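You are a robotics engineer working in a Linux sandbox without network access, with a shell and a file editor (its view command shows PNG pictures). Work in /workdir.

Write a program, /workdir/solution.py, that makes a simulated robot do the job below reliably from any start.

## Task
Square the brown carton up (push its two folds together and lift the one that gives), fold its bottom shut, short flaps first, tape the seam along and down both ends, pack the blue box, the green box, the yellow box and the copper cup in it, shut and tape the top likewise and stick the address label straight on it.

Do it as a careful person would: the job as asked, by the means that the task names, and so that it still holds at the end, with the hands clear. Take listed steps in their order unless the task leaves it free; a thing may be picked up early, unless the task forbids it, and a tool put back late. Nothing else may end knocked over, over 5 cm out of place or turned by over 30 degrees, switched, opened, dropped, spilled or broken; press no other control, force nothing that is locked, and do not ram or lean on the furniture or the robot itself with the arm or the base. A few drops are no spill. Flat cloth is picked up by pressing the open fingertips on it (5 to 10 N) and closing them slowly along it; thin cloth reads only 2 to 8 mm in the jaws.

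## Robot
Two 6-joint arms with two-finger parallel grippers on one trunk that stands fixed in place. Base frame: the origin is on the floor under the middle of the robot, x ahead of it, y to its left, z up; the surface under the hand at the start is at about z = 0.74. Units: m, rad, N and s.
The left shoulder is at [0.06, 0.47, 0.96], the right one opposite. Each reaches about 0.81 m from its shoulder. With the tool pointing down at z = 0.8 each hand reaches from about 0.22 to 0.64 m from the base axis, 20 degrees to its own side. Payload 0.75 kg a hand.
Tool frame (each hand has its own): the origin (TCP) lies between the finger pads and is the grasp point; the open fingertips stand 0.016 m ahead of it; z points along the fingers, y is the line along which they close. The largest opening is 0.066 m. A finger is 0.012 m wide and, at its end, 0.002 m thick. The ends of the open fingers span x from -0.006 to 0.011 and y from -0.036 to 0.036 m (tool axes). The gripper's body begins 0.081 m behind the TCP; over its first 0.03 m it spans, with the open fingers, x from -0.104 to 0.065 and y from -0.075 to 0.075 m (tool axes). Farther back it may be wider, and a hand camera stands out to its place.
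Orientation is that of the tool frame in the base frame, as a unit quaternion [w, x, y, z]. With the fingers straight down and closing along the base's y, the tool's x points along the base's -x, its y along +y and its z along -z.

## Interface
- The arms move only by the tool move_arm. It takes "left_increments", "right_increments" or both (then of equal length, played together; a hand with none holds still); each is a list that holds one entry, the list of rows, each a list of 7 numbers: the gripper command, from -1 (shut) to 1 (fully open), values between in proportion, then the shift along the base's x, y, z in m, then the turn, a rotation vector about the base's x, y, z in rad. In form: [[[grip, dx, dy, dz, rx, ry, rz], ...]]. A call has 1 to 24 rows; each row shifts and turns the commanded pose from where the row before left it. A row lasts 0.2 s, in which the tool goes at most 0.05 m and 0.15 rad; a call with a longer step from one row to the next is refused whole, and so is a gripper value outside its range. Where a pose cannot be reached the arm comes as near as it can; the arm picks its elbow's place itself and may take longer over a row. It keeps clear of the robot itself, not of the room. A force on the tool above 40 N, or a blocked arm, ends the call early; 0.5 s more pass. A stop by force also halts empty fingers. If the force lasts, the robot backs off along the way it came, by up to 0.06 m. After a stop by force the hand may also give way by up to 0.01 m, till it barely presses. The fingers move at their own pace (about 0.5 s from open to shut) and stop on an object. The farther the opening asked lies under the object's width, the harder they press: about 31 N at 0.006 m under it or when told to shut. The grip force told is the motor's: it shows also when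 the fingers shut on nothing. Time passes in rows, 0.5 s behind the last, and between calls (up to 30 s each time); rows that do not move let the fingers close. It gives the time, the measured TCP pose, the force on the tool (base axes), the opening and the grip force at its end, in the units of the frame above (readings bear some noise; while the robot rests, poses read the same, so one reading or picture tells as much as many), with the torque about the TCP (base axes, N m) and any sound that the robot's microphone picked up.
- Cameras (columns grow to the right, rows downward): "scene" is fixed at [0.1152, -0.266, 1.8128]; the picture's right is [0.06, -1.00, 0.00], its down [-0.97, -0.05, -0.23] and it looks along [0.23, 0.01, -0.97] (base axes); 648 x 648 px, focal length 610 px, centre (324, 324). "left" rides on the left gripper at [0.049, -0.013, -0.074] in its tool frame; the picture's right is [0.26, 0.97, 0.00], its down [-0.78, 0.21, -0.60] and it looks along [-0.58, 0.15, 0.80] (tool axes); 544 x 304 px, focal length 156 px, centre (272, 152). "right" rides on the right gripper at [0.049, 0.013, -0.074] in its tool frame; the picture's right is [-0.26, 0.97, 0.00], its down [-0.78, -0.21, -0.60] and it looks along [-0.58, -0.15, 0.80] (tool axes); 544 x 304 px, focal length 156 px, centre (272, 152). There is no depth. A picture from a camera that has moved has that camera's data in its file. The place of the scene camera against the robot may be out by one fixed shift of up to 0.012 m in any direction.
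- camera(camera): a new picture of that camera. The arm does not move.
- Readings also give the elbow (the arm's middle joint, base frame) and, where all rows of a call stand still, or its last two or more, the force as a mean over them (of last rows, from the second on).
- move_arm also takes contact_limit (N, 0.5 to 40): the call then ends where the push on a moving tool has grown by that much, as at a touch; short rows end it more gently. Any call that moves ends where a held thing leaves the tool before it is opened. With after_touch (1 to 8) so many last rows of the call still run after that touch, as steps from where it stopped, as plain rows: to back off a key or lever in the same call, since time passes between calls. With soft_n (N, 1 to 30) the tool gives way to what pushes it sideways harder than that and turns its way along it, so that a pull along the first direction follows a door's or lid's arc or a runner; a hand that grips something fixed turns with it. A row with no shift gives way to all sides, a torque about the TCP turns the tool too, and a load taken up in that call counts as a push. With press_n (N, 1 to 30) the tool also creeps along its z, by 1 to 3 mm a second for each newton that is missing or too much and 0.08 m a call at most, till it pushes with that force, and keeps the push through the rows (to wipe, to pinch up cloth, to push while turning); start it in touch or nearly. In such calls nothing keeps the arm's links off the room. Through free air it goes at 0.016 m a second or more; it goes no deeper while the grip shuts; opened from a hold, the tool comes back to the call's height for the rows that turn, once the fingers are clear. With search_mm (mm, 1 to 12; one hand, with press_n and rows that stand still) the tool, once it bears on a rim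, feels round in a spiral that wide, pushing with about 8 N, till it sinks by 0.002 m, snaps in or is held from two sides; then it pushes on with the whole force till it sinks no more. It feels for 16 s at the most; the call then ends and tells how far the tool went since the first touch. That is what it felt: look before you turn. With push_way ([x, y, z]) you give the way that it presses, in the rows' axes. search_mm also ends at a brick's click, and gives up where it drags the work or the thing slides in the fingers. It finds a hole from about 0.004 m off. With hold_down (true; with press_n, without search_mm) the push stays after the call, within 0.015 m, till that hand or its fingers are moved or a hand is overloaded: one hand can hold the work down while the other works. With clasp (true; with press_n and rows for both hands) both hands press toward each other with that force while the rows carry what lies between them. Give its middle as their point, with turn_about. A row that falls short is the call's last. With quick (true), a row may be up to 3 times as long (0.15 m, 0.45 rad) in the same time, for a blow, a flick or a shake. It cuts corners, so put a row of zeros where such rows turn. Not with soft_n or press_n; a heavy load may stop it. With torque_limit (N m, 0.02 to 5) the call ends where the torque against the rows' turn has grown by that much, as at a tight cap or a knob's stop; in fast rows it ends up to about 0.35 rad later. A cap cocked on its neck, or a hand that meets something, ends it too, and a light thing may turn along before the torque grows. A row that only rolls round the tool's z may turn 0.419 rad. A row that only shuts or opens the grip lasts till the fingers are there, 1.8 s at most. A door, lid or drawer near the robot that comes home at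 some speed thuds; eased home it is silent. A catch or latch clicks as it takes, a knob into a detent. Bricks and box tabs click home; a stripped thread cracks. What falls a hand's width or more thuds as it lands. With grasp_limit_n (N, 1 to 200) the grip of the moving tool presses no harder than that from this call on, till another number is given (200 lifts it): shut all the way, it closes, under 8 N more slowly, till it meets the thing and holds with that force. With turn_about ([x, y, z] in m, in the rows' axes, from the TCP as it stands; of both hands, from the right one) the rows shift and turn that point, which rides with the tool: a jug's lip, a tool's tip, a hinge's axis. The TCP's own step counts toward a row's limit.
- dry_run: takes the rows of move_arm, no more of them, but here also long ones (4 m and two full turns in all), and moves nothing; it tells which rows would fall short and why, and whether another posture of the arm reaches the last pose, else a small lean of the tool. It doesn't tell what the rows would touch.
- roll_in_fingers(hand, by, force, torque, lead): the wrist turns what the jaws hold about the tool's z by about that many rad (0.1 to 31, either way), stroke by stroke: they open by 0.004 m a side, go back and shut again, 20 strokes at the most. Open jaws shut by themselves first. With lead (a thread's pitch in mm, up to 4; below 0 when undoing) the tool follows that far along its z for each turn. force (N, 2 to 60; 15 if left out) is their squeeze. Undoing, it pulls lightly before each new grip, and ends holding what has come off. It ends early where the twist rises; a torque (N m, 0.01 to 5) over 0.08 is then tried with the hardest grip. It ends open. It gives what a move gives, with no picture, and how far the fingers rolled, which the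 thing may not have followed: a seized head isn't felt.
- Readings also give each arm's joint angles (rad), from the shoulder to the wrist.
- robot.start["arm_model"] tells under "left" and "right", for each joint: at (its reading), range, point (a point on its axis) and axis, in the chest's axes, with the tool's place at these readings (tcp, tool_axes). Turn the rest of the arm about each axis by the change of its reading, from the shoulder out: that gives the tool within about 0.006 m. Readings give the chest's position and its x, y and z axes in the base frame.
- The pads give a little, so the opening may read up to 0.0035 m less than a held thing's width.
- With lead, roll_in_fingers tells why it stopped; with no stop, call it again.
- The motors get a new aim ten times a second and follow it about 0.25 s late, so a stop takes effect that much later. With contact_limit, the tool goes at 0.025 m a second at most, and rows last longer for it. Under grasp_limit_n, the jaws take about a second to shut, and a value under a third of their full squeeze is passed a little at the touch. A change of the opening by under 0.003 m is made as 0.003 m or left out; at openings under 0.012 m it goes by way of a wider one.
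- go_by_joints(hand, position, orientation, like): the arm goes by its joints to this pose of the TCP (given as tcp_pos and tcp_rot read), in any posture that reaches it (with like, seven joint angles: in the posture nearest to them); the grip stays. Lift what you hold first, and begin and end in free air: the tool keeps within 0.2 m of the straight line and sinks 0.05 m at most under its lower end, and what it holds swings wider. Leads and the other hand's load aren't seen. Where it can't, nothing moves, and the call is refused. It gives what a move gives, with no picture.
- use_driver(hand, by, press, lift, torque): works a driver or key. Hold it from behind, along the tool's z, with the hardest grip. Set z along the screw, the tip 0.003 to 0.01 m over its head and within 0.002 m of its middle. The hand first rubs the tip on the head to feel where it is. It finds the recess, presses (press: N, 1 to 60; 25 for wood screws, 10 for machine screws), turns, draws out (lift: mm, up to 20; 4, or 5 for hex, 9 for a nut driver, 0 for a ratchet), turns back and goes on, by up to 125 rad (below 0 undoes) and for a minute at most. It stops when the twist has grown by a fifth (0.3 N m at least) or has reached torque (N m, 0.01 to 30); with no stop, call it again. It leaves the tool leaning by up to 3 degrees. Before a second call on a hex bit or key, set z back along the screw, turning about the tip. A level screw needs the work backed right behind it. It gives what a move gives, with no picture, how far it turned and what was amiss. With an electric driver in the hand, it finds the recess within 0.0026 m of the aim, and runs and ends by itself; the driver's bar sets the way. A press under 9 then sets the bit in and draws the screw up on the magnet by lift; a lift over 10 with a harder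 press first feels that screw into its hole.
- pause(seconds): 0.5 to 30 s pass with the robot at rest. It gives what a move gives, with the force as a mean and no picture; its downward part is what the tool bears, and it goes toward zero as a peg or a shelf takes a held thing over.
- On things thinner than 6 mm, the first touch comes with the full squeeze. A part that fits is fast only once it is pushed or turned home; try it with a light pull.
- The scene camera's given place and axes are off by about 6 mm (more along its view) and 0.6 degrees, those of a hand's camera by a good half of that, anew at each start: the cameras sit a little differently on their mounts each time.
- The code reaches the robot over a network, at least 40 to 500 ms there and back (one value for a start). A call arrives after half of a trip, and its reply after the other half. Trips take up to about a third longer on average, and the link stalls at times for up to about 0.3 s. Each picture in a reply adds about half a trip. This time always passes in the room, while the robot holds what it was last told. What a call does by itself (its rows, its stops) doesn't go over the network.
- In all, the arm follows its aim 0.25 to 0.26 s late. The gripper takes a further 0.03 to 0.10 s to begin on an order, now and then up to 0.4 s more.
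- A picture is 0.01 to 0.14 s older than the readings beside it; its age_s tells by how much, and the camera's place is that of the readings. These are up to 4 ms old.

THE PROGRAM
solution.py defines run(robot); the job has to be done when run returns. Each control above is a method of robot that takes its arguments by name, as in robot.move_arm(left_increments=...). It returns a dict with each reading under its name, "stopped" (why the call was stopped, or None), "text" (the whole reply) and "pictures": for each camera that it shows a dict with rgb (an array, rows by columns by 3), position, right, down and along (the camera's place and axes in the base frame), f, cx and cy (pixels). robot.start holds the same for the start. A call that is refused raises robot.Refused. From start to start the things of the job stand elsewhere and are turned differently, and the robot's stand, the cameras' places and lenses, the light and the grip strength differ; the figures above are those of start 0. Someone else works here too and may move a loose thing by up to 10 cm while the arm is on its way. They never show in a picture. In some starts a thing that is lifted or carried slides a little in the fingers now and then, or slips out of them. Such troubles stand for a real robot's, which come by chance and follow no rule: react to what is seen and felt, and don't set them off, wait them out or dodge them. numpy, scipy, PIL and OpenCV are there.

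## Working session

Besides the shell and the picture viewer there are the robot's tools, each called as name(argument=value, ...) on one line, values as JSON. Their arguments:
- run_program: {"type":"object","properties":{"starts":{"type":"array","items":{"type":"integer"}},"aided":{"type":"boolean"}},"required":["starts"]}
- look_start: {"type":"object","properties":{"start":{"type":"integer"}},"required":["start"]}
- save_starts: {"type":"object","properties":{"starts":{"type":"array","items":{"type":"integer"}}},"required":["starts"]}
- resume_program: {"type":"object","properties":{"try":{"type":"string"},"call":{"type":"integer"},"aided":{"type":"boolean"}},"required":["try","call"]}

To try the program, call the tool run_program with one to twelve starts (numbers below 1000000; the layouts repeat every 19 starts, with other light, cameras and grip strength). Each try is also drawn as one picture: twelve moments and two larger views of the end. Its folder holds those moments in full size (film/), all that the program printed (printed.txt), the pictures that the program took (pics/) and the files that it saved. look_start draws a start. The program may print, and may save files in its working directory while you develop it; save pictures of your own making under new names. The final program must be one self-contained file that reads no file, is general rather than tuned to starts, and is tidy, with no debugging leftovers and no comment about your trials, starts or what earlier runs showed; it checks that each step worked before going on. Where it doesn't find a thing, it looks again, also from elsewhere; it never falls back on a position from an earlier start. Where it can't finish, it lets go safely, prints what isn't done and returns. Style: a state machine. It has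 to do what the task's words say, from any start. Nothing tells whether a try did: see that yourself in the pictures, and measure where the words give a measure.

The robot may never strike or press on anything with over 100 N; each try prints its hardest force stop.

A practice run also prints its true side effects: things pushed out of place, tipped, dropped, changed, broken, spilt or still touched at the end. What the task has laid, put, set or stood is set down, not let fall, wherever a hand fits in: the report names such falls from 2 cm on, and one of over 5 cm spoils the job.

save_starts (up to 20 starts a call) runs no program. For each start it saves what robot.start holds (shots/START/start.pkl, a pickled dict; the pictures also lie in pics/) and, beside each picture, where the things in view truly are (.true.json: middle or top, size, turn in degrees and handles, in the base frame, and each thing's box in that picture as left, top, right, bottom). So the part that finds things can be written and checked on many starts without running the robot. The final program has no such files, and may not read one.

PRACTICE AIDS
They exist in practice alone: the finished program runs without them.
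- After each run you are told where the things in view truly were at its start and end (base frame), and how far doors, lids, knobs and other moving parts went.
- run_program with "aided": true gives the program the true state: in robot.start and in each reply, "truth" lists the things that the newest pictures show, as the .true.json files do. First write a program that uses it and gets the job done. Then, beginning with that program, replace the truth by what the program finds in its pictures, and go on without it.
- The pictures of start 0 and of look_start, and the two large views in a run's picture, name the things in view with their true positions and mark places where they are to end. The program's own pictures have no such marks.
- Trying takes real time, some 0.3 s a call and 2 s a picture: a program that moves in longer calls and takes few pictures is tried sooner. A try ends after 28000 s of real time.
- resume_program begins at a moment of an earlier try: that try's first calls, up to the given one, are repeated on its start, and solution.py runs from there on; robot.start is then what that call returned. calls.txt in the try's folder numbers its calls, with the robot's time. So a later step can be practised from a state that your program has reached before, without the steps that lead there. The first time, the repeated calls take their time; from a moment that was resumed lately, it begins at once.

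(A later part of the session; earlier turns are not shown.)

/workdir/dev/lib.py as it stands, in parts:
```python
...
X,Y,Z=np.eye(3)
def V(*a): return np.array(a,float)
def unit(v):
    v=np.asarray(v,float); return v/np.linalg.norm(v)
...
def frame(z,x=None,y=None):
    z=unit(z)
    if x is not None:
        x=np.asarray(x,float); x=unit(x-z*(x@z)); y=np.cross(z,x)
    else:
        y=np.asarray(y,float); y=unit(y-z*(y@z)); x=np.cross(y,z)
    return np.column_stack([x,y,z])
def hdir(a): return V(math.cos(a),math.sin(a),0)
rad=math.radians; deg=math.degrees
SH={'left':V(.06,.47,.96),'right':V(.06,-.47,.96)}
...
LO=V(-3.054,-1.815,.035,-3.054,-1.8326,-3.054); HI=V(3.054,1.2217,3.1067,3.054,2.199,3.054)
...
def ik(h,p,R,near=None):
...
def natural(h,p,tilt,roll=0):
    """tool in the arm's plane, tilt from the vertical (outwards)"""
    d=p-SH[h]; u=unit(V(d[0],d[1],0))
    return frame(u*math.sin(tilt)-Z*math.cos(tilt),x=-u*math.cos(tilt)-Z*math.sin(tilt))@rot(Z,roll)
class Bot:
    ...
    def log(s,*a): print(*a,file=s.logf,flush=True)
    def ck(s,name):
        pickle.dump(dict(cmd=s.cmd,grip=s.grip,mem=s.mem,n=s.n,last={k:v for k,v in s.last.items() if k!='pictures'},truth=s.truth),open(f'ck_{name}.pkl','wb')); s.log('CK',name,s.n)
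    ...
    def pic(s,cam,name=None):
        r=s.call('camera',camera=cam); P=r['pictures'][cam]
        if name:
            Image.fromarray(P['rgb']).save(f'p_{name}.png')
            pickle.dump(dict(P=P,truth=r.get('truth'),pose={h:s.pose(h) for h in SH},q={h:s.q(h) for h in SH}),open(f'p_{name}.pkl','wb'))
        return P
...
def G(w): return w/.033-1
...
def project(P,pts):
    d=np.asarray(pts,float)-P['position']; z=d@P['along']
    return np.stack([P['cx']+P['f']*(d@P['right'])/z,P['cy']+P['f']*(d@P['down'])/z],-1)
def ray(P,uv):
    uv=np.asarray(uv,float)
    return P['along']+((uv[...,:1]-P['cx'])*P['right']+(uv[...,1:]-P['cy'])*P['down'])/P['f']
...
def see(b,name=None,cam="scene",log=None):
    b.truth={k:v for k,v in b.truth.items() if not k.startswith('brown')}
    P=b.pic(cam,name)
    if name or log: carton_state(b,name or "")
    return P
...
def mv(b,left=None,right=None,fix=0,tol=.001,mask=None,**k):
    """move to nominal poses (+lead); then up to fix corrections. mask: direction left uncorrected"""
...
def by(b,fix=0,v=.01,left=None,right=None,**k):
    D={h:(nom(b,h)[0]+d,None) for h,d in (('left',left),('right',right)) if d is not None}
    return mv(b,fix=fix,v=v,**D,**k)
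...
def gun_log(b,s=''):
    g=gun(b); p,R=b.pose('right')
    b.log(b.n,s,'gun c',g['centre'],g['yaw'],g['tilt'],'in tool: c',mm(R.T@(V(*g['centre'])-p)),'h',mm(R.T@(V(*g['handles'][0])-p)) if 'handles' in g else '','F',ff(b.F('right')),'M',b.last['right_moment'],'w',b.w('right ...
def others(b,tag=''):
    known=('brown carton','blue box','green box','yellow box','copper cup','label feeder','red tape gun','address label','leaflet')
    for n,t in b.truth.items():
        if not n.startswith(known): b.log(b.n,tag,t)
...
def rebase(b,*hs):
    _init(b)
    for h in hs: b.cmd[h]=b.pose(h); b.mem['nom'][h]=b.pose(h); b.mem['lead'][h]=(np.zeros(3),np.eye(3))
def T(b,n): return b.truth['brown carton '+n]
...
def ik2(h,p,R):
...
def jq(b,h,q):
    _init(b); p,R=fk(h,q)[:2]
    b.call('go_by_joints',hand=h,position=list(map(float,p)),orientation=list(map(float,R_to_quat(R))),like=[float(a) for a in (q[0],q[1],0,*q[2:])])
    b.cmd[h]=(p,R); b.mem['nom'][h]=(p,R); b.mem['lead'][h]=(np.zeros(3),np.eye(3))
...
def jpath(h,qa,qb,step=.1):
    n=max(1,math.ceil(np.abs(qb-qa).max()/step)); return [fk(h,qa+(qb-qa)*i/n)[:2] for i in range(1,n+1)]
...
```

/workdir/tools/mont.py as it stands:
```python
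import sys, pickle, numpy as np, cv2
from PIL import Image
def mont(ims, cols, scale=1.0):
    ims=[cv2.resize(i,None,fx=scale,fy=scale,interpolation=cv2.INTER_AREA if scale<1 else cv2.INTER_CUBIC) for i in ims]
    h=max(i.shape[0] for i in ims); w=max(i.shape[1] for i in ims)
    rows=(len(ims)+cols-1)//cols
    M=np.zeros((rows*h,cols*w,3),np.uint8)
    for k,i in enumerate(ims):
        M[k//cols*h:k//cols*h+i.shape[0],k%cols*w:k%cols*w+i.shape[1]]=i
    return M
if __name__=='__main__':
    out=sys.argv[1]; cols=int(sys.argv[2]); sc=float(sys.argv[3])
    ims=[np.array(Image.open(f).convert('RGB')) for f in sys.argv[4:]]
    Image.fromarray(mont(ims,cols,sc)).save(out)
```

View /workdir/view/a.png

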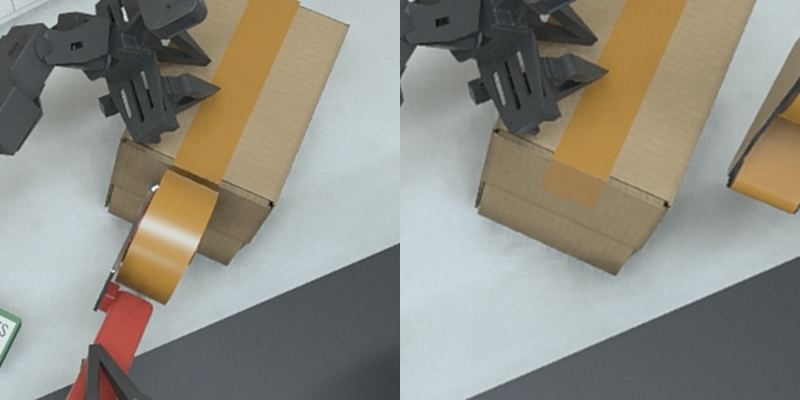

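```bash
cd /workdir
ls runs/043_start6 runs/061_start6; for r in 043 033 041; do echo == $r; cat runs/${r}_start6/*.py 2>/dev/null; done
```

```text
runs/043_start6:
calls.txt
ck_a.pkl
ck_b.pkl
ck_c.pkl
ck_d.pkl
data.pkl
film
film.png
log.txt
p_g0.pkl
p_g0.png
p_h.pkl
p_h.png
p_o.pkl
p_o.png
p_r0.pkl
p_r0.png
p_r1.pkl
p_r1.png
p_r2.pkl
p_r2.png
p_r40.pkl
p_r40.png
p_r45.pkl
p_r45.png
p_r64.pkl
p_r64.png
p_s30.pkl
p_s30.png
p_s60.pkl
p_s60.png
p_s75.pkl
p_s75.png
p_s86.pkl
p_s86.png
pics
printed.txt
solution.py

runs/061_start6:
calls.txt
ck_a.pkl
ck_b.pkl
ck_c.pkl
data.pkl
film
film.png
log.txt
p_away.pkl
p_away.png
p_wall.pkl
p_wall.png
pics
printed.txt
solution.py
== 043
import sys; sys.path.insert(0,'/workdir/dev')
from lib import *
def run(robot):
    b=Bot(robot,ck='/workdir/runs/041_start6/ck_a.pkl')
    mv(b,left=(nom(b,'left')[0]+V(0,.03,.06),None),right=(nom(b,'right')[0]+V(0,-.03,.06),None))
    mv(b,left=(nom(b,'left')[0]+V(0,.12,.03),None),right=(nom(b,'right')[0]+Z*.04,None,G(.04)))
    see(b); C,u,n=ccentre(b)
    a0=b.truth['brown carton']['yaw']+270
    def P(a,z,C=C): 
        o=hdir(rad(a)); return C+o*.0765+Z*z,frame(-Z,y=o)
    Q,m=best('right',[P(a0,1.06),P(a0,.975),P(225,.975)])
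    jq(b,'right',Q[0]); mv(b,right=P(a0,1.03),fix=2); mv(b,right=P(a0,.978),fix=1); mv(b,right=(None,None,-1),hold=2)
    W=V(.37,-.19,0)
    for i,a in enumerate((203,222)): mv(b,right=P(a,.98,C+(W-C)*(i+1)/2),v=.01,fix=1)
    mv(b,right=(None,None,G(.03)),hold=2); by(b,right=Z*.07); mv(b,right=(nom(b,'right')[0]-n*.06,None,-1)); see(b); cent(b); b.ck('a')
    C,u,n=ccentre(b)
    N={'right':n,'left':-n}; Hg={h:C-N[h]*.0765-u*.055+Z*.918 for h in SH}
    d=rot(Z,rad(-15))@u
    RR={'right':frame(n*math.sin(rad(45))-Z*math.cos(rad(45)),x=-n),'left':frame(d*math.sin(rad(40))-Z*math.cos(rad(40)),x=-d)}
    def P(h,a,r=.05,off=.003):
        n=N[h]; a=rad(a); d=Z*math.cos(a)+n*math.sin(a); o=-n*math.cos(a)+Z*math.sin(a)
        return Hg[h]+d*r+o*off-RR[h]@V(0,0,.016),RR[h]
    A0={'left':-45,'right':-30}
    for h in SH:
        Q,m=best(h,[(P(h,A0[h])[0]+Z*.08,RR[h]),P(h,A0[h]),P(h,95)]); b.log(h,m); jq(b,h,Q[0])
    mv(b,**{h:P(h,A0[h]) for h in SH},fix=2)
    a0=-10
    for top in (30,60,75,86):
        r=mv(b,**{h:[P(h,a+(A0[h]+30)*max(0,60-a)/60) for a in range(a0,top+1,5)] for h in SH},v=.005,fix=1); a0=top; see(b,f's{top}'); st(b,'right'); st(b,'left')
        if r['stopped']: return
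    p,R=nom(b,'left'); y=R[:,1]*np.sign(R[:,1]@n)
    mv(b,left=(p-y*.0265+Z*.001,R,G(.053)),v=.007,fix=1); see(b,'o'); st(b,'left')
    by(b,left=-Z*.005); st(b,'left')
    by(b,right=Z*.06-n*.06); see(b,'h'); cent(b); b.ck('b')
    C=V(.373,-.613,.769); a=hdir(rad(1)); s=np.cross(Z,a)
    R=frame(-Z,x=a); p=C-a*.092-s*.0163
    mv(b,right=(V(.3,-.5,1.03),None,G(.05)))
    Q,m=best('right',[(p+Z*.15,R),(p,R)]); b.log(m,Q[0]); jq(b,'right',Q[0]); mv(b,right=(p+Z*.06,R),fix=1)
    mv(b,right=(p,R),v=.015,fix=2)
    mv(b,right=(None,None,-1),hold=3); b.pic('right','r0'); gun_log(b,'shut'); b.ck('c')
    mv(b,right=[(p+Z*.12,R),(p+Z*.29+X*.1,R),(p+Z*.34+X*.1,R)],v=.015); b.pic('right','r1'); gun_log(b,'up')
    q=b.q('right'); p2=V(.42,-.52,1.12); q2=ik('right',p2,natural('right',p2,rad(20)))
    mv(b,right=jpath('right',q,q2),wv=.08); b.pic('right','r2'); see(b,'g0'); gun_log(b,'spun')
    for t in (45,64,40):
        mv(b,right=(p2,natural('right',p2,rad(t))),wv=.06,fix=1); b.pic('right',f'r{t}'); see(b); gun_log(b,f't{t}')
    b.ck('d')
== 033
import sys; sys.path.insert(0,'/workdir/dev')
from lib import *
def hand(h,C,u,beta,tau,gap,flip,half=.1135):
    n=-u if h=='right' else u
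    d=rot(-u,beta)@-Z
    R=frame(n*math.cos(tau)+d*math.sin(tau),x=flip*(-n*math.sin(tau)+d*math.cos(tau)))
    return C-n*(half+gap)-R@V(-.006*flip,0,.016),R
def run(robot):
    b=Bot(robot,ck='/workdir/runs/032_start6/ck_a.pkl')
    u=hdir(rad(-78)); v=np.cross(Z,u); C=V(.426,-.2035,.84); tau=rad(15); fl={'left':1,'right':-1}
    H=lambda C,be,gap:{h:hand(h,C,u,rad(be),tau,gap,fl[h]) for h in SH}
    mv(b,**H(C,-45,.003),v=.005,fix=2,tol=.0015)
    g=-.012
    mv(b,**H(C,-45,g),v=.005,fix=1,mask=u); st(b,'left'); st(b,'right'); see(b,'s0')
    for z in (.01,.025,.05,.08):
        mv(b,**H(C+Z*z,-45,g),v=.01,fix=1,mask=u,tol=.002)
    st(b,'left'); st(b,'right'); see(b,'s1')
    for be in range(-30,46,15):
        mv(b,**H(C+Z*.08-v*(be+45)/90*.05,be,g),v=.01,fix=1,mask=u,tol=.002)
        if be==0: st(b,'left'); st(b,'right'); see(b,'s2')
    st(b,'left'); st(b,'right'); see(b,'s3'); cent(b); b.ck('b')
== 041
import sys; sys.path.insert(0,'/workdir/dev')
from lib import *
def run(robot):
    b=Bot(robot,ck='/workdir/runs/038_start6/ck_a.pkl')
    N={'right':V(0,1,0),'left':-V(0,1,0)}; Hg={'right':V(.346,-.326,.9145),'left':V(.343,-.102,.9145)}
    A=lambda t:(see(b),b.log(b.n,round(b.last['clock']),t,ang(b,'right bottom flap','left bottom flap')))
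    tip={h:tipof(b,h,V(0,0,.016)) for h in SH}
    for h in SH: b.log(h,mm(tip[h]-Hg[h]))
    def P(h,t,r,o,sh):
        n=N[h]; t=rad(t); d=n*math.sin(t)-Z*math.cos(t); R=frame(d,x=-n)
        return Hg[h]+sh+d*r+(n*math.cos(t)+Z*math.sin(t))*o-R@V(0,0,.016),R
    sh=V(0,0,0)
    mv(b,**{h:P(h,36,.028,.017,sh) for h in SH},v=.004,fix=1); A(36)
    for i in range(1,6):
        sh=V(0,.012*i,0); mv(b,**{h:P(h,36,.028,.017,sh) for h in SH},v=.004,fix=1)
    A('moved'); cent(b)
    for t,o in ((30,.016),(24,.015),(18,.014),(12,.013),(8,.012)):
        r=mv(b,**{h:P(h,t,.028,o,sh) for h in SH},v=.004,wv=.04,fix=1); A(t); st(b,'right'); st(b,'left')
        if r['stopped']: break
        if t in(18,):
            mv(b,**{h:[P(h,30,.02,.025,sh),P(h,30,-.03,.04,sh)] for h in SH},v=.01); A('rest'); b.ck('a')
            mv(b,**{h:[P(h,30,.01,.028,sh),P(h,30,.028,.018,sh)] for h in SH},v=.005,fix=1)
    see(b,'s0')
    mv(b,**{h:[P(h,25,.02,.025,sh),P(h,30,-.03,.04,sh)] for h in SH},v=.01); A('rest'); cent(b); b.ck('b')
```

```bash
cd /workdir; cat > solution.py <<'E'
import sys; sys.path.insert(0,'/workdir/dev')
from lib import *
def run(robot):
    b=Bot(robot,ck='/workdir/runs/061_start6/ck_c.pkl')
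    rebase(b,'left'); by(b,left=Z*.1); p=V(.3,.2,1.05); mv(b,left=(p,natural('left',p,rad(10))))
    p2=V(.42,-.54,1.12); mv(b,right=(p2,natural('right',p2,rad(20))),wv=.06); see(b); b.pic('right'); gun_log(b,'p2')
    C=V(.373,-.613,.769); a=hdir(rad(1)); s=np.cross(Z,a); R=frame(-Z,x=a)
    Pn=C+a*.1535-s*.0163-Z*.029
    def P(phi,up=0):
        phi=rad(phi); return Pn-.255*(a*math.cos(phi)-Z*math.sin(phi))+.029*(a*math.sin(phi)+Z*math.cos(phi))+Z*up,R
    q2=ik('right',*P(64,.08)); b.log(q2,b.q('right'))
    mv(b,right=jpath('right',b.q('right'),q2),wv=.08); see(b); b.pic('right'); gun_log(b,'spun')
    for phi,up in ((64,.02),(60,0),(45,0),(30,0),(15,0),(5,0),(0,0)):
        mv(b,right=P(phi,up),v=.012,fix=1); b.pic('right'); gun_log(b,f'phi{phi}')
    mv(b,right=(None,None,G(.05)),hold=3); by(b,right=Z*.15,v=.03); b.pic('right'); gun_log(b,'off'); b.ck('a')
    cam=b.pic('scene')['position']
    p=V(.42,-.2,1.3); d=unit(p-cam); z=unit(Y-d*(Y@d))
    for nm,R in (('x',frame(z,x=-d)),('y',frame(z,y=d))):
        p1=p+z*.06
        q=min(ik2('right',p1,R),key=lambda q:-min((q-LO).min(),(HI-q).min())); jq(b,'right',q); mv(b,right=(None,None,G(.052)),hold=3); b.pic('scene',nm)
E
```

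```text
(no output)
```

resume_program(try="061_start6", call=471, aided=true)

```text
start 6: the program ran to its end; ended at 617 s after 41 calls; force stops 0; side effects: none; picture: runs/062_start6/film.png
truly, at the start (base frame, m): brown carton middle [0.404, -0.076, 0.742], turned -85.0 degrees; blue box middle [0.508, 0.161, 0.756], turned -2.0 degrees; brown carton inside top [0.359, -0.08, 0.818], turned -85.0 degrees; green box middle [0.279, 0.096, 0.754], turned -139.0 degrees; yellow box middle [0.394, 0.172, 0.752], turned 152.0 degrees; copper cup middle [0.222, 0.193, 0.761], turned -90.0 degrees; address label middle [0.4, 0.306, 0.815], turned -93.0 degrees; brown carton left bottom flap middle [0.316, -0.048, 0.748], turned to 0.0 degrees (shut 90.0, open 0.0); brown carton front bottom flap middle [0.315, -0.084, 0.742], turned to 0.0 degrees (shut 90.0, open 0.0); brown carton left wall middle [0.401, -0.041, 0.748], turned to 2.0 degrees (shut 90.0, open 0.0); label feeder middle [0.426, 0.305, 0.777], turned -93.0 degrees; brown carton back bottom flap middle [0.328, -0.233, 0.751], turned to 0.0 degrees (shut 90.0, open 0.0); brown carton back wall middle [0.416, -0.225, 0.751], turned to 178.0 degrees (shut 90.0, open 0.0); brown carton left top flap middle [0.486, -0.034, 0.748], turned to 0.0 degrees (shut 90.0, open 0.0); brown carton front top flap middle [0.492, -0.069, 0.742], turned to 0.0 degrees (shut 90.0, open 0.0); brown carton back top flap middle [0.505, -0.218, 0.751], turned to 0.0 degrees (shut 90.0, open 0.0)
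truly, at the end (base frame, m): brown carton middle [0.313, -0.267, 0.866], turned -49.0 degrees; blue box middle [0.508, 0.161, 0.756], turned -2.0 degrees; brown carton inside top [0.371, -0.217, 0.911], turned -49.0 degrees; green box middle [0.279, 0.096, 0.754], turned -139.0 degrees; yellow box middle [0.394, 0.172, 0.752], turned 152.0 degrees; copper cup middle [0.222, 0.193, 0.761], turned -90.0 degrees; address label middle [0.4, 0.306, 0.815], turned -93.0 degrees; label feeder middle [0.426, 0.305, 0.777], turned -93.0 degrees; brown carton back bottom flap middle [0.4, -0.191, 0.917], turned to 90.3 degrees (shut 90.0, open 0.0); brown carton left bottom flap middle [0.323, -0.161, 0.913], turned to 90.0 degrees (shut 90.0, open 0.0); brown carton front bottom flap middle [0.342, -0.242, 0.917], turned to 90.1 degrees (shut 90.0, open 0.0); brown carton right bottom flap middle [0.419, -0.272, 0.913], turned to 90.0 degrees (shut 90.0, open 0.0); brown carton left wall middle [0.298, -0.132, 0.866], turned to 90.0 degrees (shut 90.0, open 0.0); brown carton back wall middle [0.429, -0.166, 0.866], turned to 90.0 degrees (shut 90.0, open 0.0); brown carton right wall middle [0.445, -0.301, 0.866], turned to 90.0 degrees (shut 90.0, open 0.0); brown carton left top flap middle [0.298, -0.132, 0.781], turned to -0.0 degrees (shut 90.0, open 0.0)
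truly, parts that move: brown carton left bottom flap turns from 90 (shut) to 0 (open) degrees: 0 at the start, 0 to 90 on the way, 90 at the end; brown carton front bottom flap turns from 90 (shut) to 0 (open) degrees: 0 at the start, 0 to 90.3 on the way, 90.1 at the end; brown carton left wall turns from 90 (shut) to 0 (open) degrees: 2 at the start, 2 to 90 on the way, 90 at the end; brown carton back bottom flap turns from 90 (shut) to 0 (open) degrees: 0 at the start, 0 to 90.3 on the way, 90.3 at the end; brown carton back wall turns from 90 (shut) to 0 (open) degrees: 178 at the start, 90 to 178 on the way, 90 at the end; brown carton left top flap turns from 90 (shut) to 0 (open) degrees: 0 at the start, 0 to 0 on the way, -0 at the end; brown carton front top flap turns from 90 (shut) to 0 (open) degrees: 0 at the start, 0 to 6 on the way, 6 at the end; brown carton back top flap turns from 90 (shut) to 0 (open) degrees: 0 at the start, -2.8 to 0.4 on the way, 0.4 at the end
```

```bash
cd /workdir; cd $(ls -d runs/*|tail -1); pwd; cat log.txt | grep -v ' c\['| grep -v 'kw='; cat printed.txt | tail -5; cat > ../../tools/sil.py <<'E'
import sys; sys.path.insert(0,'/workdir/dev')
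from lib import *
out=[]
for nm,ax in (('x',1),('y',0)):
    d=pickle.load(open(f'p_{nm}.pkl','rb')); p,R=d['pose']['right']
    a,z=np.meshgrid(np.arange(-.13,.13,.0005),np.arange(-.23,.04,.0005))
    uv=project(d['P'],p+a[...,None]*R[:,ax]+z[...,None]*R[:,2]).astype(np.float32)-.5
    im=cv2.remap(d['P']['rgb'],uv[...,0],uv[...,1],cv2.INTER_CUBIC); im=(255*(im/255.)**.55).astype(np.uint8)
    for k in range(-12,13,2): im[::4,260+k*20]=(255,0,0) if k else (0,255,0)
    for k in range(-22,4,2): im[460+k*20,::4]=(255,0,0) if k else (0,255,0)
    out.append(im)
Image.fromarray(np.hstack(out)).save('/workdir/view/a.png')
E
python3 ../../tools/sil.py
```

```text
/workdir/runs/062_start6
472 SHORT left hand out of reach, approached as far as the arm can: row 5 (row 5: joint 2 at its end (1 is at the shoulder); short by 0.011 m and 0.0 rad)
476 p2 gun c [0.396, -0.558, 1.036] 159.0 80 in tool: c 58.3,-20.6,85.9 h 13.6,-3.0,3.5 F -8,2,-10 M [0.09, -0.25, 0.0] w 0.0219 32.4  
[-0.3933  0.1826  1.3291  0.      1.6299  2.7308] [-0.234 -0.141  1.51   0.054  1.45  -0.047]
481 spun gun c [0.492, -0.622, 0.984] 0.0 69 in tool: c 46.4,-9.8,95.0 h 13.9,2.9,6.5 F -10,4,-9 M [-0.1, 0.05, 0.05] w 0.0216 33.2  
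484 phi64 gun c [0.485, -0.617, 0.893] -5.0 71 in tool: c 46.9,-9.9,94.8 h 13.9,3.4,6.7 F 12,-6,-2 M [0.08, 0.43, 0.0] w 0.0216 32.7  
487 phi60 gun c [0.479, -0.619, 0.882] -6.0 65 in tool: c 54.8,-8.9,90.0 h 14.1,3.6,5.3 F 10,-5,1 M [-0.27, -0.21, -0.03] w 0.0216 33.4  
490 phi45 gun c [0.438, -0.619, 0.866] -3.0 48 in tool: c 74.1,-9.3,72.7 h 12.4,3.6,2.1 F 2,-1,-5 M [-0.42, -0.38, -0.02] w 0.0216 33.2  
493 phi30 gun c [0.406, -0.618, 0.843] -1.0 34 in tool: c 86.9,-10.3,52.8 h 9.7,4.4,-0.3 F 1,0,-0 M [0.0, 0.39, 0.03] w 0.0216 33.1  
496 phi15 gun c [0.382, -0.618, 0.807] 0.0 16 in tool: c 95.5,-11.6,25.7 h 6.2,4.4,-1.1 F -3,0,1 M [-0.23, -0.23, -0.22] w 0.0219 33.1  
499 phi5 gun c [0.371, -0.616, 0.782] 1.0 6 in tool: c 96.4,-13.1,8.1 h 4.0,4.3,-0.7 F 3,-1,2 M [-0.05, -0.08, -0.17] w 0.0216 32.9  
502 phi0 gun c [0.368, -0.616, 0.77] 1.0 2 in tool: c 96.6,-13.8,-1.0 h 3.3,3.9,-1.1 F 2,-2,3 M [0.2, -0.02, -0.1] w 0.0216 33.0  
505 off gun c [0.367, -0.617, 0.769] 1.0 0 in tool: c 104.5,-5.9,136.6 h 11.1,11.3,138.3 F -0,-1,-6 M [-0.13, -0.15, 0.05] w 0.0498 0.1  
CK a 505
```

View /workdir/view/a.png

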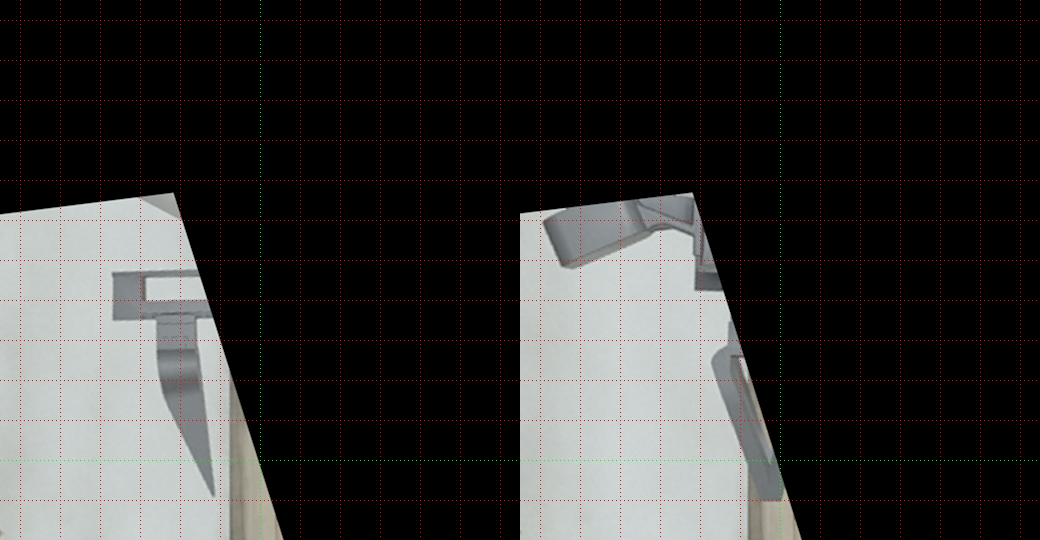

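```bash
cd /workdir
cat > tools/laypic.py <<'E'
import sys,json,glob; sys.path.insert(0,'/workdir/dev')
from lib import *
S=330; out=[]
def px(p): return (int((.45-p[1])*S*.72),int((.80-p[0])*S*.72))
for s in range(19):
    im=np.full((160,290,3),255,np.uint8); T={}
    for f in glob.glob(f'/workdir/shots/{s}/pics/*.true.json'):
        j=json.load(open(f)); j=j if isinstance(j,list) else j.get('things',j.get('truth'))
        for t in j: T[t['name']]=t
    for y in np.arange(-.6,.45,.2): cv2.line(im,px((.8,y)),px((.1,y)),(225,225,225) if abs(y)>.01 else (160,160,160))
    for x in (.2,.4,.6): cv2.line(im,px((x,.45)),px((x,-.8)),(225,225,225))
    for n,t in T.items():
        col={'blue box':(0,0,255),'green box':(0,160,0),'yellow box':(220,180,0),'copper cup':(200,90,30),'label feeder':(90,90,90),'red tape gun':(255,0,0),'brown carton':(140,90,40)}.get(n)
        if col is None: continue
        c=V(*t['centre']); u=hdir(rad(t['yaw'])); v=np.cross(Z,u); a,b=t['size'][0]/2,t['size'][1]/2
        if n=='brown carton': c=c+u*.075; a,b=.185,.125
        cv2.polylines(im,[np.array([px(c+u*a*i+v*b*j) for i,j in((1,1),(1,-1),(-1,-1),(-1,1))])],True,col,1)
    for h in SH: cv2.circle(im,px(SH[h]),int(.585*S*.72),(200,200,255))
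    cv2.putText(im,str(s),(2,14),0,.5,(0,0,0)); im[-1]=0; im[:,-1]=0; out.append(im)
out.append(out[0]*0)
Image.fromarray(np.vstack([np.hstack(out[i:i+5]) for i in range(0,20,5)])).save('/workdir/view/lay.png')
E
python3 tools/laypic.py; cat tools/lay.py | head -20; python3 tools/lay.py
```

```text
import json,glob,sys
for s in range(19):
    T={}
    for f in glob.glob(f'/workdir/shots/{s}/**/*.true.json',recursive=True):
        d=json.load(open(f)); d=d if isinstance(d,list) else d.get('things',d)
        for t in d: T[t['name']]=t
    o=f'{s:2d} '
    for n in ['brown carton','red tape gun','label feeder','blue box','green box','yellow box','copper cup']:
        t=T.get(n) or next((v for k,v in T.items() if n.split()[-1]=='gun' and 'gun' in k),None)
        o+=f"{n.split()[0][:3]}({t['centre'][0]*100:.0f},{t['centre'][1]*100:.0f},{t['yaw']:.0f}) " if t else n[:3]+'? '
    print(o)
 0 bro(37,-26,-81) red(40,-60,6) lab(55,8,-94) blu(39,16,113) gre(29,-3,15) yel(39,-2,109) cop(24,6,165) 
 1 bro(39,-14,-94) red? lab(56,21,-77) blu(54,4,167) gre(36,3,-36) yel(37,27,140) cop(39,16,-117) 
 2 bro(42,-12,-90) red? lab(55,18,-90) blu(54,5,-13) gre(35,4,-15) yel(41,16,-107) cop(35,26,-135) 
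 3 bro(37,-15,-79) red? lab(53,22,-77) blu(50,5,-140) gre(28,3,141) yel(40,18,-1) cop(27,13,-138) 
 4 bro(33,-16,-85) red? lab(59,16,-69) blu(55,-8,-82) gre(44,6,76) yel(32,27,68) cop(28,3,-85) 
 5 bro(39,-10,-83) red? lab(54,20,-56) blu(30,34,-96) gre(37,7,172) yel(42,25,-93) cop(30,20,-71) 
 6 bro(40,-8,-85) red? lab(43,30,-93) blu(51,16,-2) gre(28,10,-139) yel(39,17,152) cop(22,19,-90) 
 7 bro(38,-19,-98) red? lab(44,4,-56) blu(62,-5,-94) gre(52,23,71) yel(28,11,-110) cop(34,19,165) 
 8 bro(37,-12,-90) red? lab(50,18,-90) blu(53,5,-163) gre(34,5,-70) yel(25,4,107) cop(32,20,-57) 
 9 bro(33,-10,-105) red? lab(57,19,-101) blu(42,10,110) gre(29,10,-121) yel(43,23,97) cop(31,21,-137) 
10 bro? red? lab(50,18,-90) blu(52,4,-175) gre(26,4,-105) yel(42,4,67) cop(27,19,-23) 
11 bro? red? lab(47,23,-108) blu(47,10,11) gre(31,28,156) yel(32,14,127) cop(24,16,-77) 
12 bro(32,-21,-83) red? lab(46,15,-76) blu(41,-3,-15) gre(28,-3,15) yel(54,-1,-147) cop(27,7,-95) 
13 bro? red? lab(51,20,-78) blu(49,7,-162) gre(24,-6,152) yel(30,11,99) cop(37,9,60) 
14 bro(34,-16,-84) red? lab(57,16,-101) blu(51,1,-86) gre(40,6,-164) yel(31,8,20) cop(44,19,-155) 
15 bro(34,-9,-80) red? lab(50,24,-90) blu(52,7,-102) gre(37,31,-122) yel(42,12,38) cop(29,18,-69) 
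16 bro? red? lab? blu(60,-3,-68) gre(39,15,134) yel(43,-4,-155) cop(34,1,-29) 
17 bro? red? lab(56,14,-93) blu(53,-4,88) gre(27,16,-38) yel(43,13,121) cop(44,5,-86) 
18 bro(41,-18,-74) red? lab(49,16,-109) blu(43,3,6) gre(28,1,-62) yel(27,24,38) cop(28,12,110) 
```

View /workdir/view/lay.png

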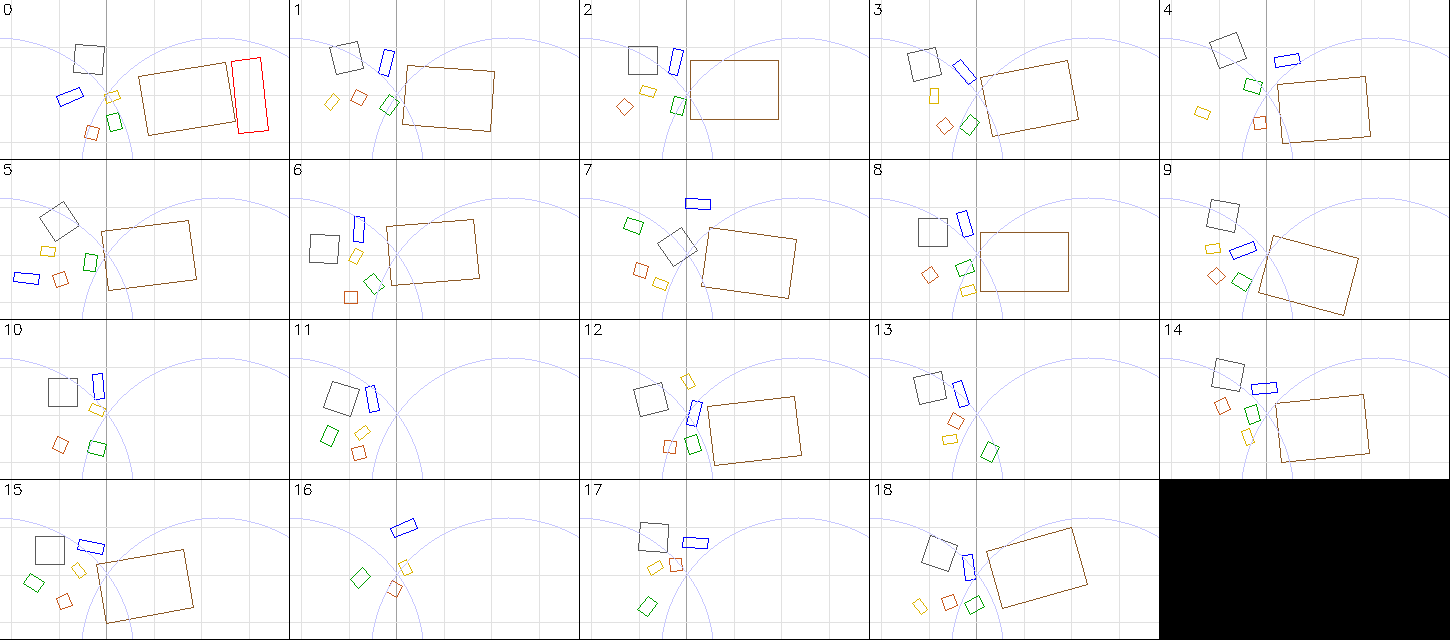

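```bash
cd /workdir; cat > solution.py <<'E'
import sys; sys.path.insert(0,'/workdir/dev')
from lib import *
def run(robot):
    b=Bot(robot,ck='/workdir/runs/062_start6/ck_a.pkl')
    P=b.pic('scene'); cam=P['position']
    d=unit(ray(P,V(430,300))); p=cam+d*.62; z=unit(V(.3,1,0)); z=unit(z-d*(z@d))
    for nm,R in (('x',frame(z,x=-d)),('y',frame(z,y=d))):
        p1=p+z*.08
        q=min(ik2('right',p1,R),key=lambda q:-min((q-LO).min(),(HI-q).min())); jq(b,'right',q); mv(b,right=(None,None,G(.052)),hold=3); b.pic('scene',nm)
E
sed -i 's/-.23,.04/-.33,.04/; s/range(-22,4,2): im\[460/range(-32,4,2): im[660/' tools/sil.py; python3 tools/mont.py view/b.png 5 0.45 shots/{0,1,3,4,5,7,9,10,11,12,13,15,16,17,18}/pics/*scene.png
```

```text
(no output)
```

resume_program(try="062_start6", call=505)

```text
start 6: the program ran to its end; ended at 619 s after 7 calls; force stops 0; side effects: none; picture: runs/063_start6/film.png
truly, at the start (base frame, m): brown carton middle [0.404, -0.076, 0.742], turned -85.0 degrees; blue box middle [0.508, 0.161, 0.756], turned -2.0 degrees; brown carton inside top [0.359, -0.08, 0.818], turned -85.0 degrees; green box middle [0.279, 0.096, 0.754], turned -139.0 degrees; yellow box middle [0.394, 0.172, 0.752], turned 152.0 degrees; copper cup middle [0.222, 0.193, 0.761], turned -90.0 degrees; address label middle [0.4, 0.306, 0.815], turned -93.0 degrees; brown carton left bottom flap middle [0.316, -0.048, 0.748], turned to 0.0 degrees (shut 90.0, open 0.0); brown carton front bottom flap middle [0.315, -0.084, 0.742], turned to 0.0 degrees (shut 90.0, open 0.0); brown carton left wall middle [0.401, -0.041, 0.748], turned to 2.0 degrees (shut 90.0, open 0.0); label feeder middle [0.426, 0.305, 0.777], turned -93.0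 degrees; brown carton back bottom flap middle [0.328, -0.233, 0.751], turned to 0.0 degrees (shut 90.0, open 0.0); brown carton back wall middle [0.416, -0.225, 0.751], turned to 178.0 degrees (shut 90.0, open 0.0); brown carton left top flap middle [0.486, -0.034, 0.748], turned to 0.0 degrees (shut 90.0, open 0.0); brown carton front top flap middle [0.492, -0.069, 0.742], turned to 0.0 degrees (shut 90.0, open 0.0); brown carton back top flap middle [0.505, -0.218, 0.751], turned to 0.0 degrees (shut 90.0, open 0.0)
truly, at the end (base frame, m): brown carton middle [0.313, -0.267, 0.866], turned -49.0 degrees; blue box middle [0.508, 0.161, 0.756], turned -2.0 degrees; brown carton inside top [0.371, -0.217, 0.911], turned -49.0 degrees; green box middle [0.279, 0.096, 0.754], turned -139.0 degrees; yellow box middle [0.394, 0.172, 0.752], turned 152.0 degrees; copper cup middle [0.222, 0.193, 0.761], turned -90.0 degrees; address label middle [0.4, 0.306, 0.815], turned -93.0 degrees; brown carton left bottom flap middle [0.323, -0.161, 0.913], turned to 90.0 degrees (shut 90.0, open 0.0); label feeder middle [0.426, 0.305, 0.777], turned -93.0 degrees; brown carton left wall middle [0.298, -0.132, 0.866], turned to 90.0 degrees (shut 90.0, open 0.0); brown carton back bottom flap middle [0.4, -0.191, 0.917], turned to 90.3 degrees (shut 90.0, open 0.0); brown carton front bottom flap middle [0.342, -0.242, 0.917], turned to 90.1 degrees (shut 90.0, open 0.0); brown carton back wall middle [0.429, -0.166, 0.866], turned to 90.0 degrees (shut 90.0, open 0.0); brown carton left top flap middle [0.298, -0.132, 0.781], turned to -0.0 degrees (shut 90.0, open 0.0); brown carton right bottom flap middle [0.419, -0.272, 0.913], turned to 90.0 degrees (shut 90.0, open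 0.0); brown carton back top flap middle [0.429, -0.166, 0.778], turned to 0.4 degrees (shut 90.0, open 0.0)
truly, parts that move: brown carton left bottom flap turns from 90 (shut) to 0 (open) degrees: 0 at the start, 0 to 90 on the way, 90 at the end; brown carton front bottom flap turns from 90 (shut) to 0 (open) degrees: 0 at the start, 0 to 90.1 on the way, 90.1 at the end; brown carton left wall turns from 90 (shut) to 0 (open) degrees: 2 at the start, 2 to 90 on the way, 90 at the end; brown carton back bottom flap turns from 90 (shut) to 0 (open) degrees: 0 at the start, 0 to 90.3 on the way, 90.3 at the end; brown carton back wall turns from 90 (shut) to 0 (open) degrees: 178 at the start, 90 to 178 on the way, 90 at the end; brown carton left top flap turns from 90 (shut) to 0 (open) degrees: 0 at the start, 0 to 0 on the way, -0 at the end; brown carton front top flap turns from 90 (shut) to 0 (open) degrees: 0 at the start, 0 to 6 on the way, 6 at the end; brown carton back top flap turns from 90 (shut) to 0 (open) degrees: 0 at the start, 0 to 0.4 on the way, 0.4 at the end
```

```bash
cd /workdir; cd $(ls -d runs/*|tail -1); python3 ../../tools/sil.py
```

```text
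(no output)
```

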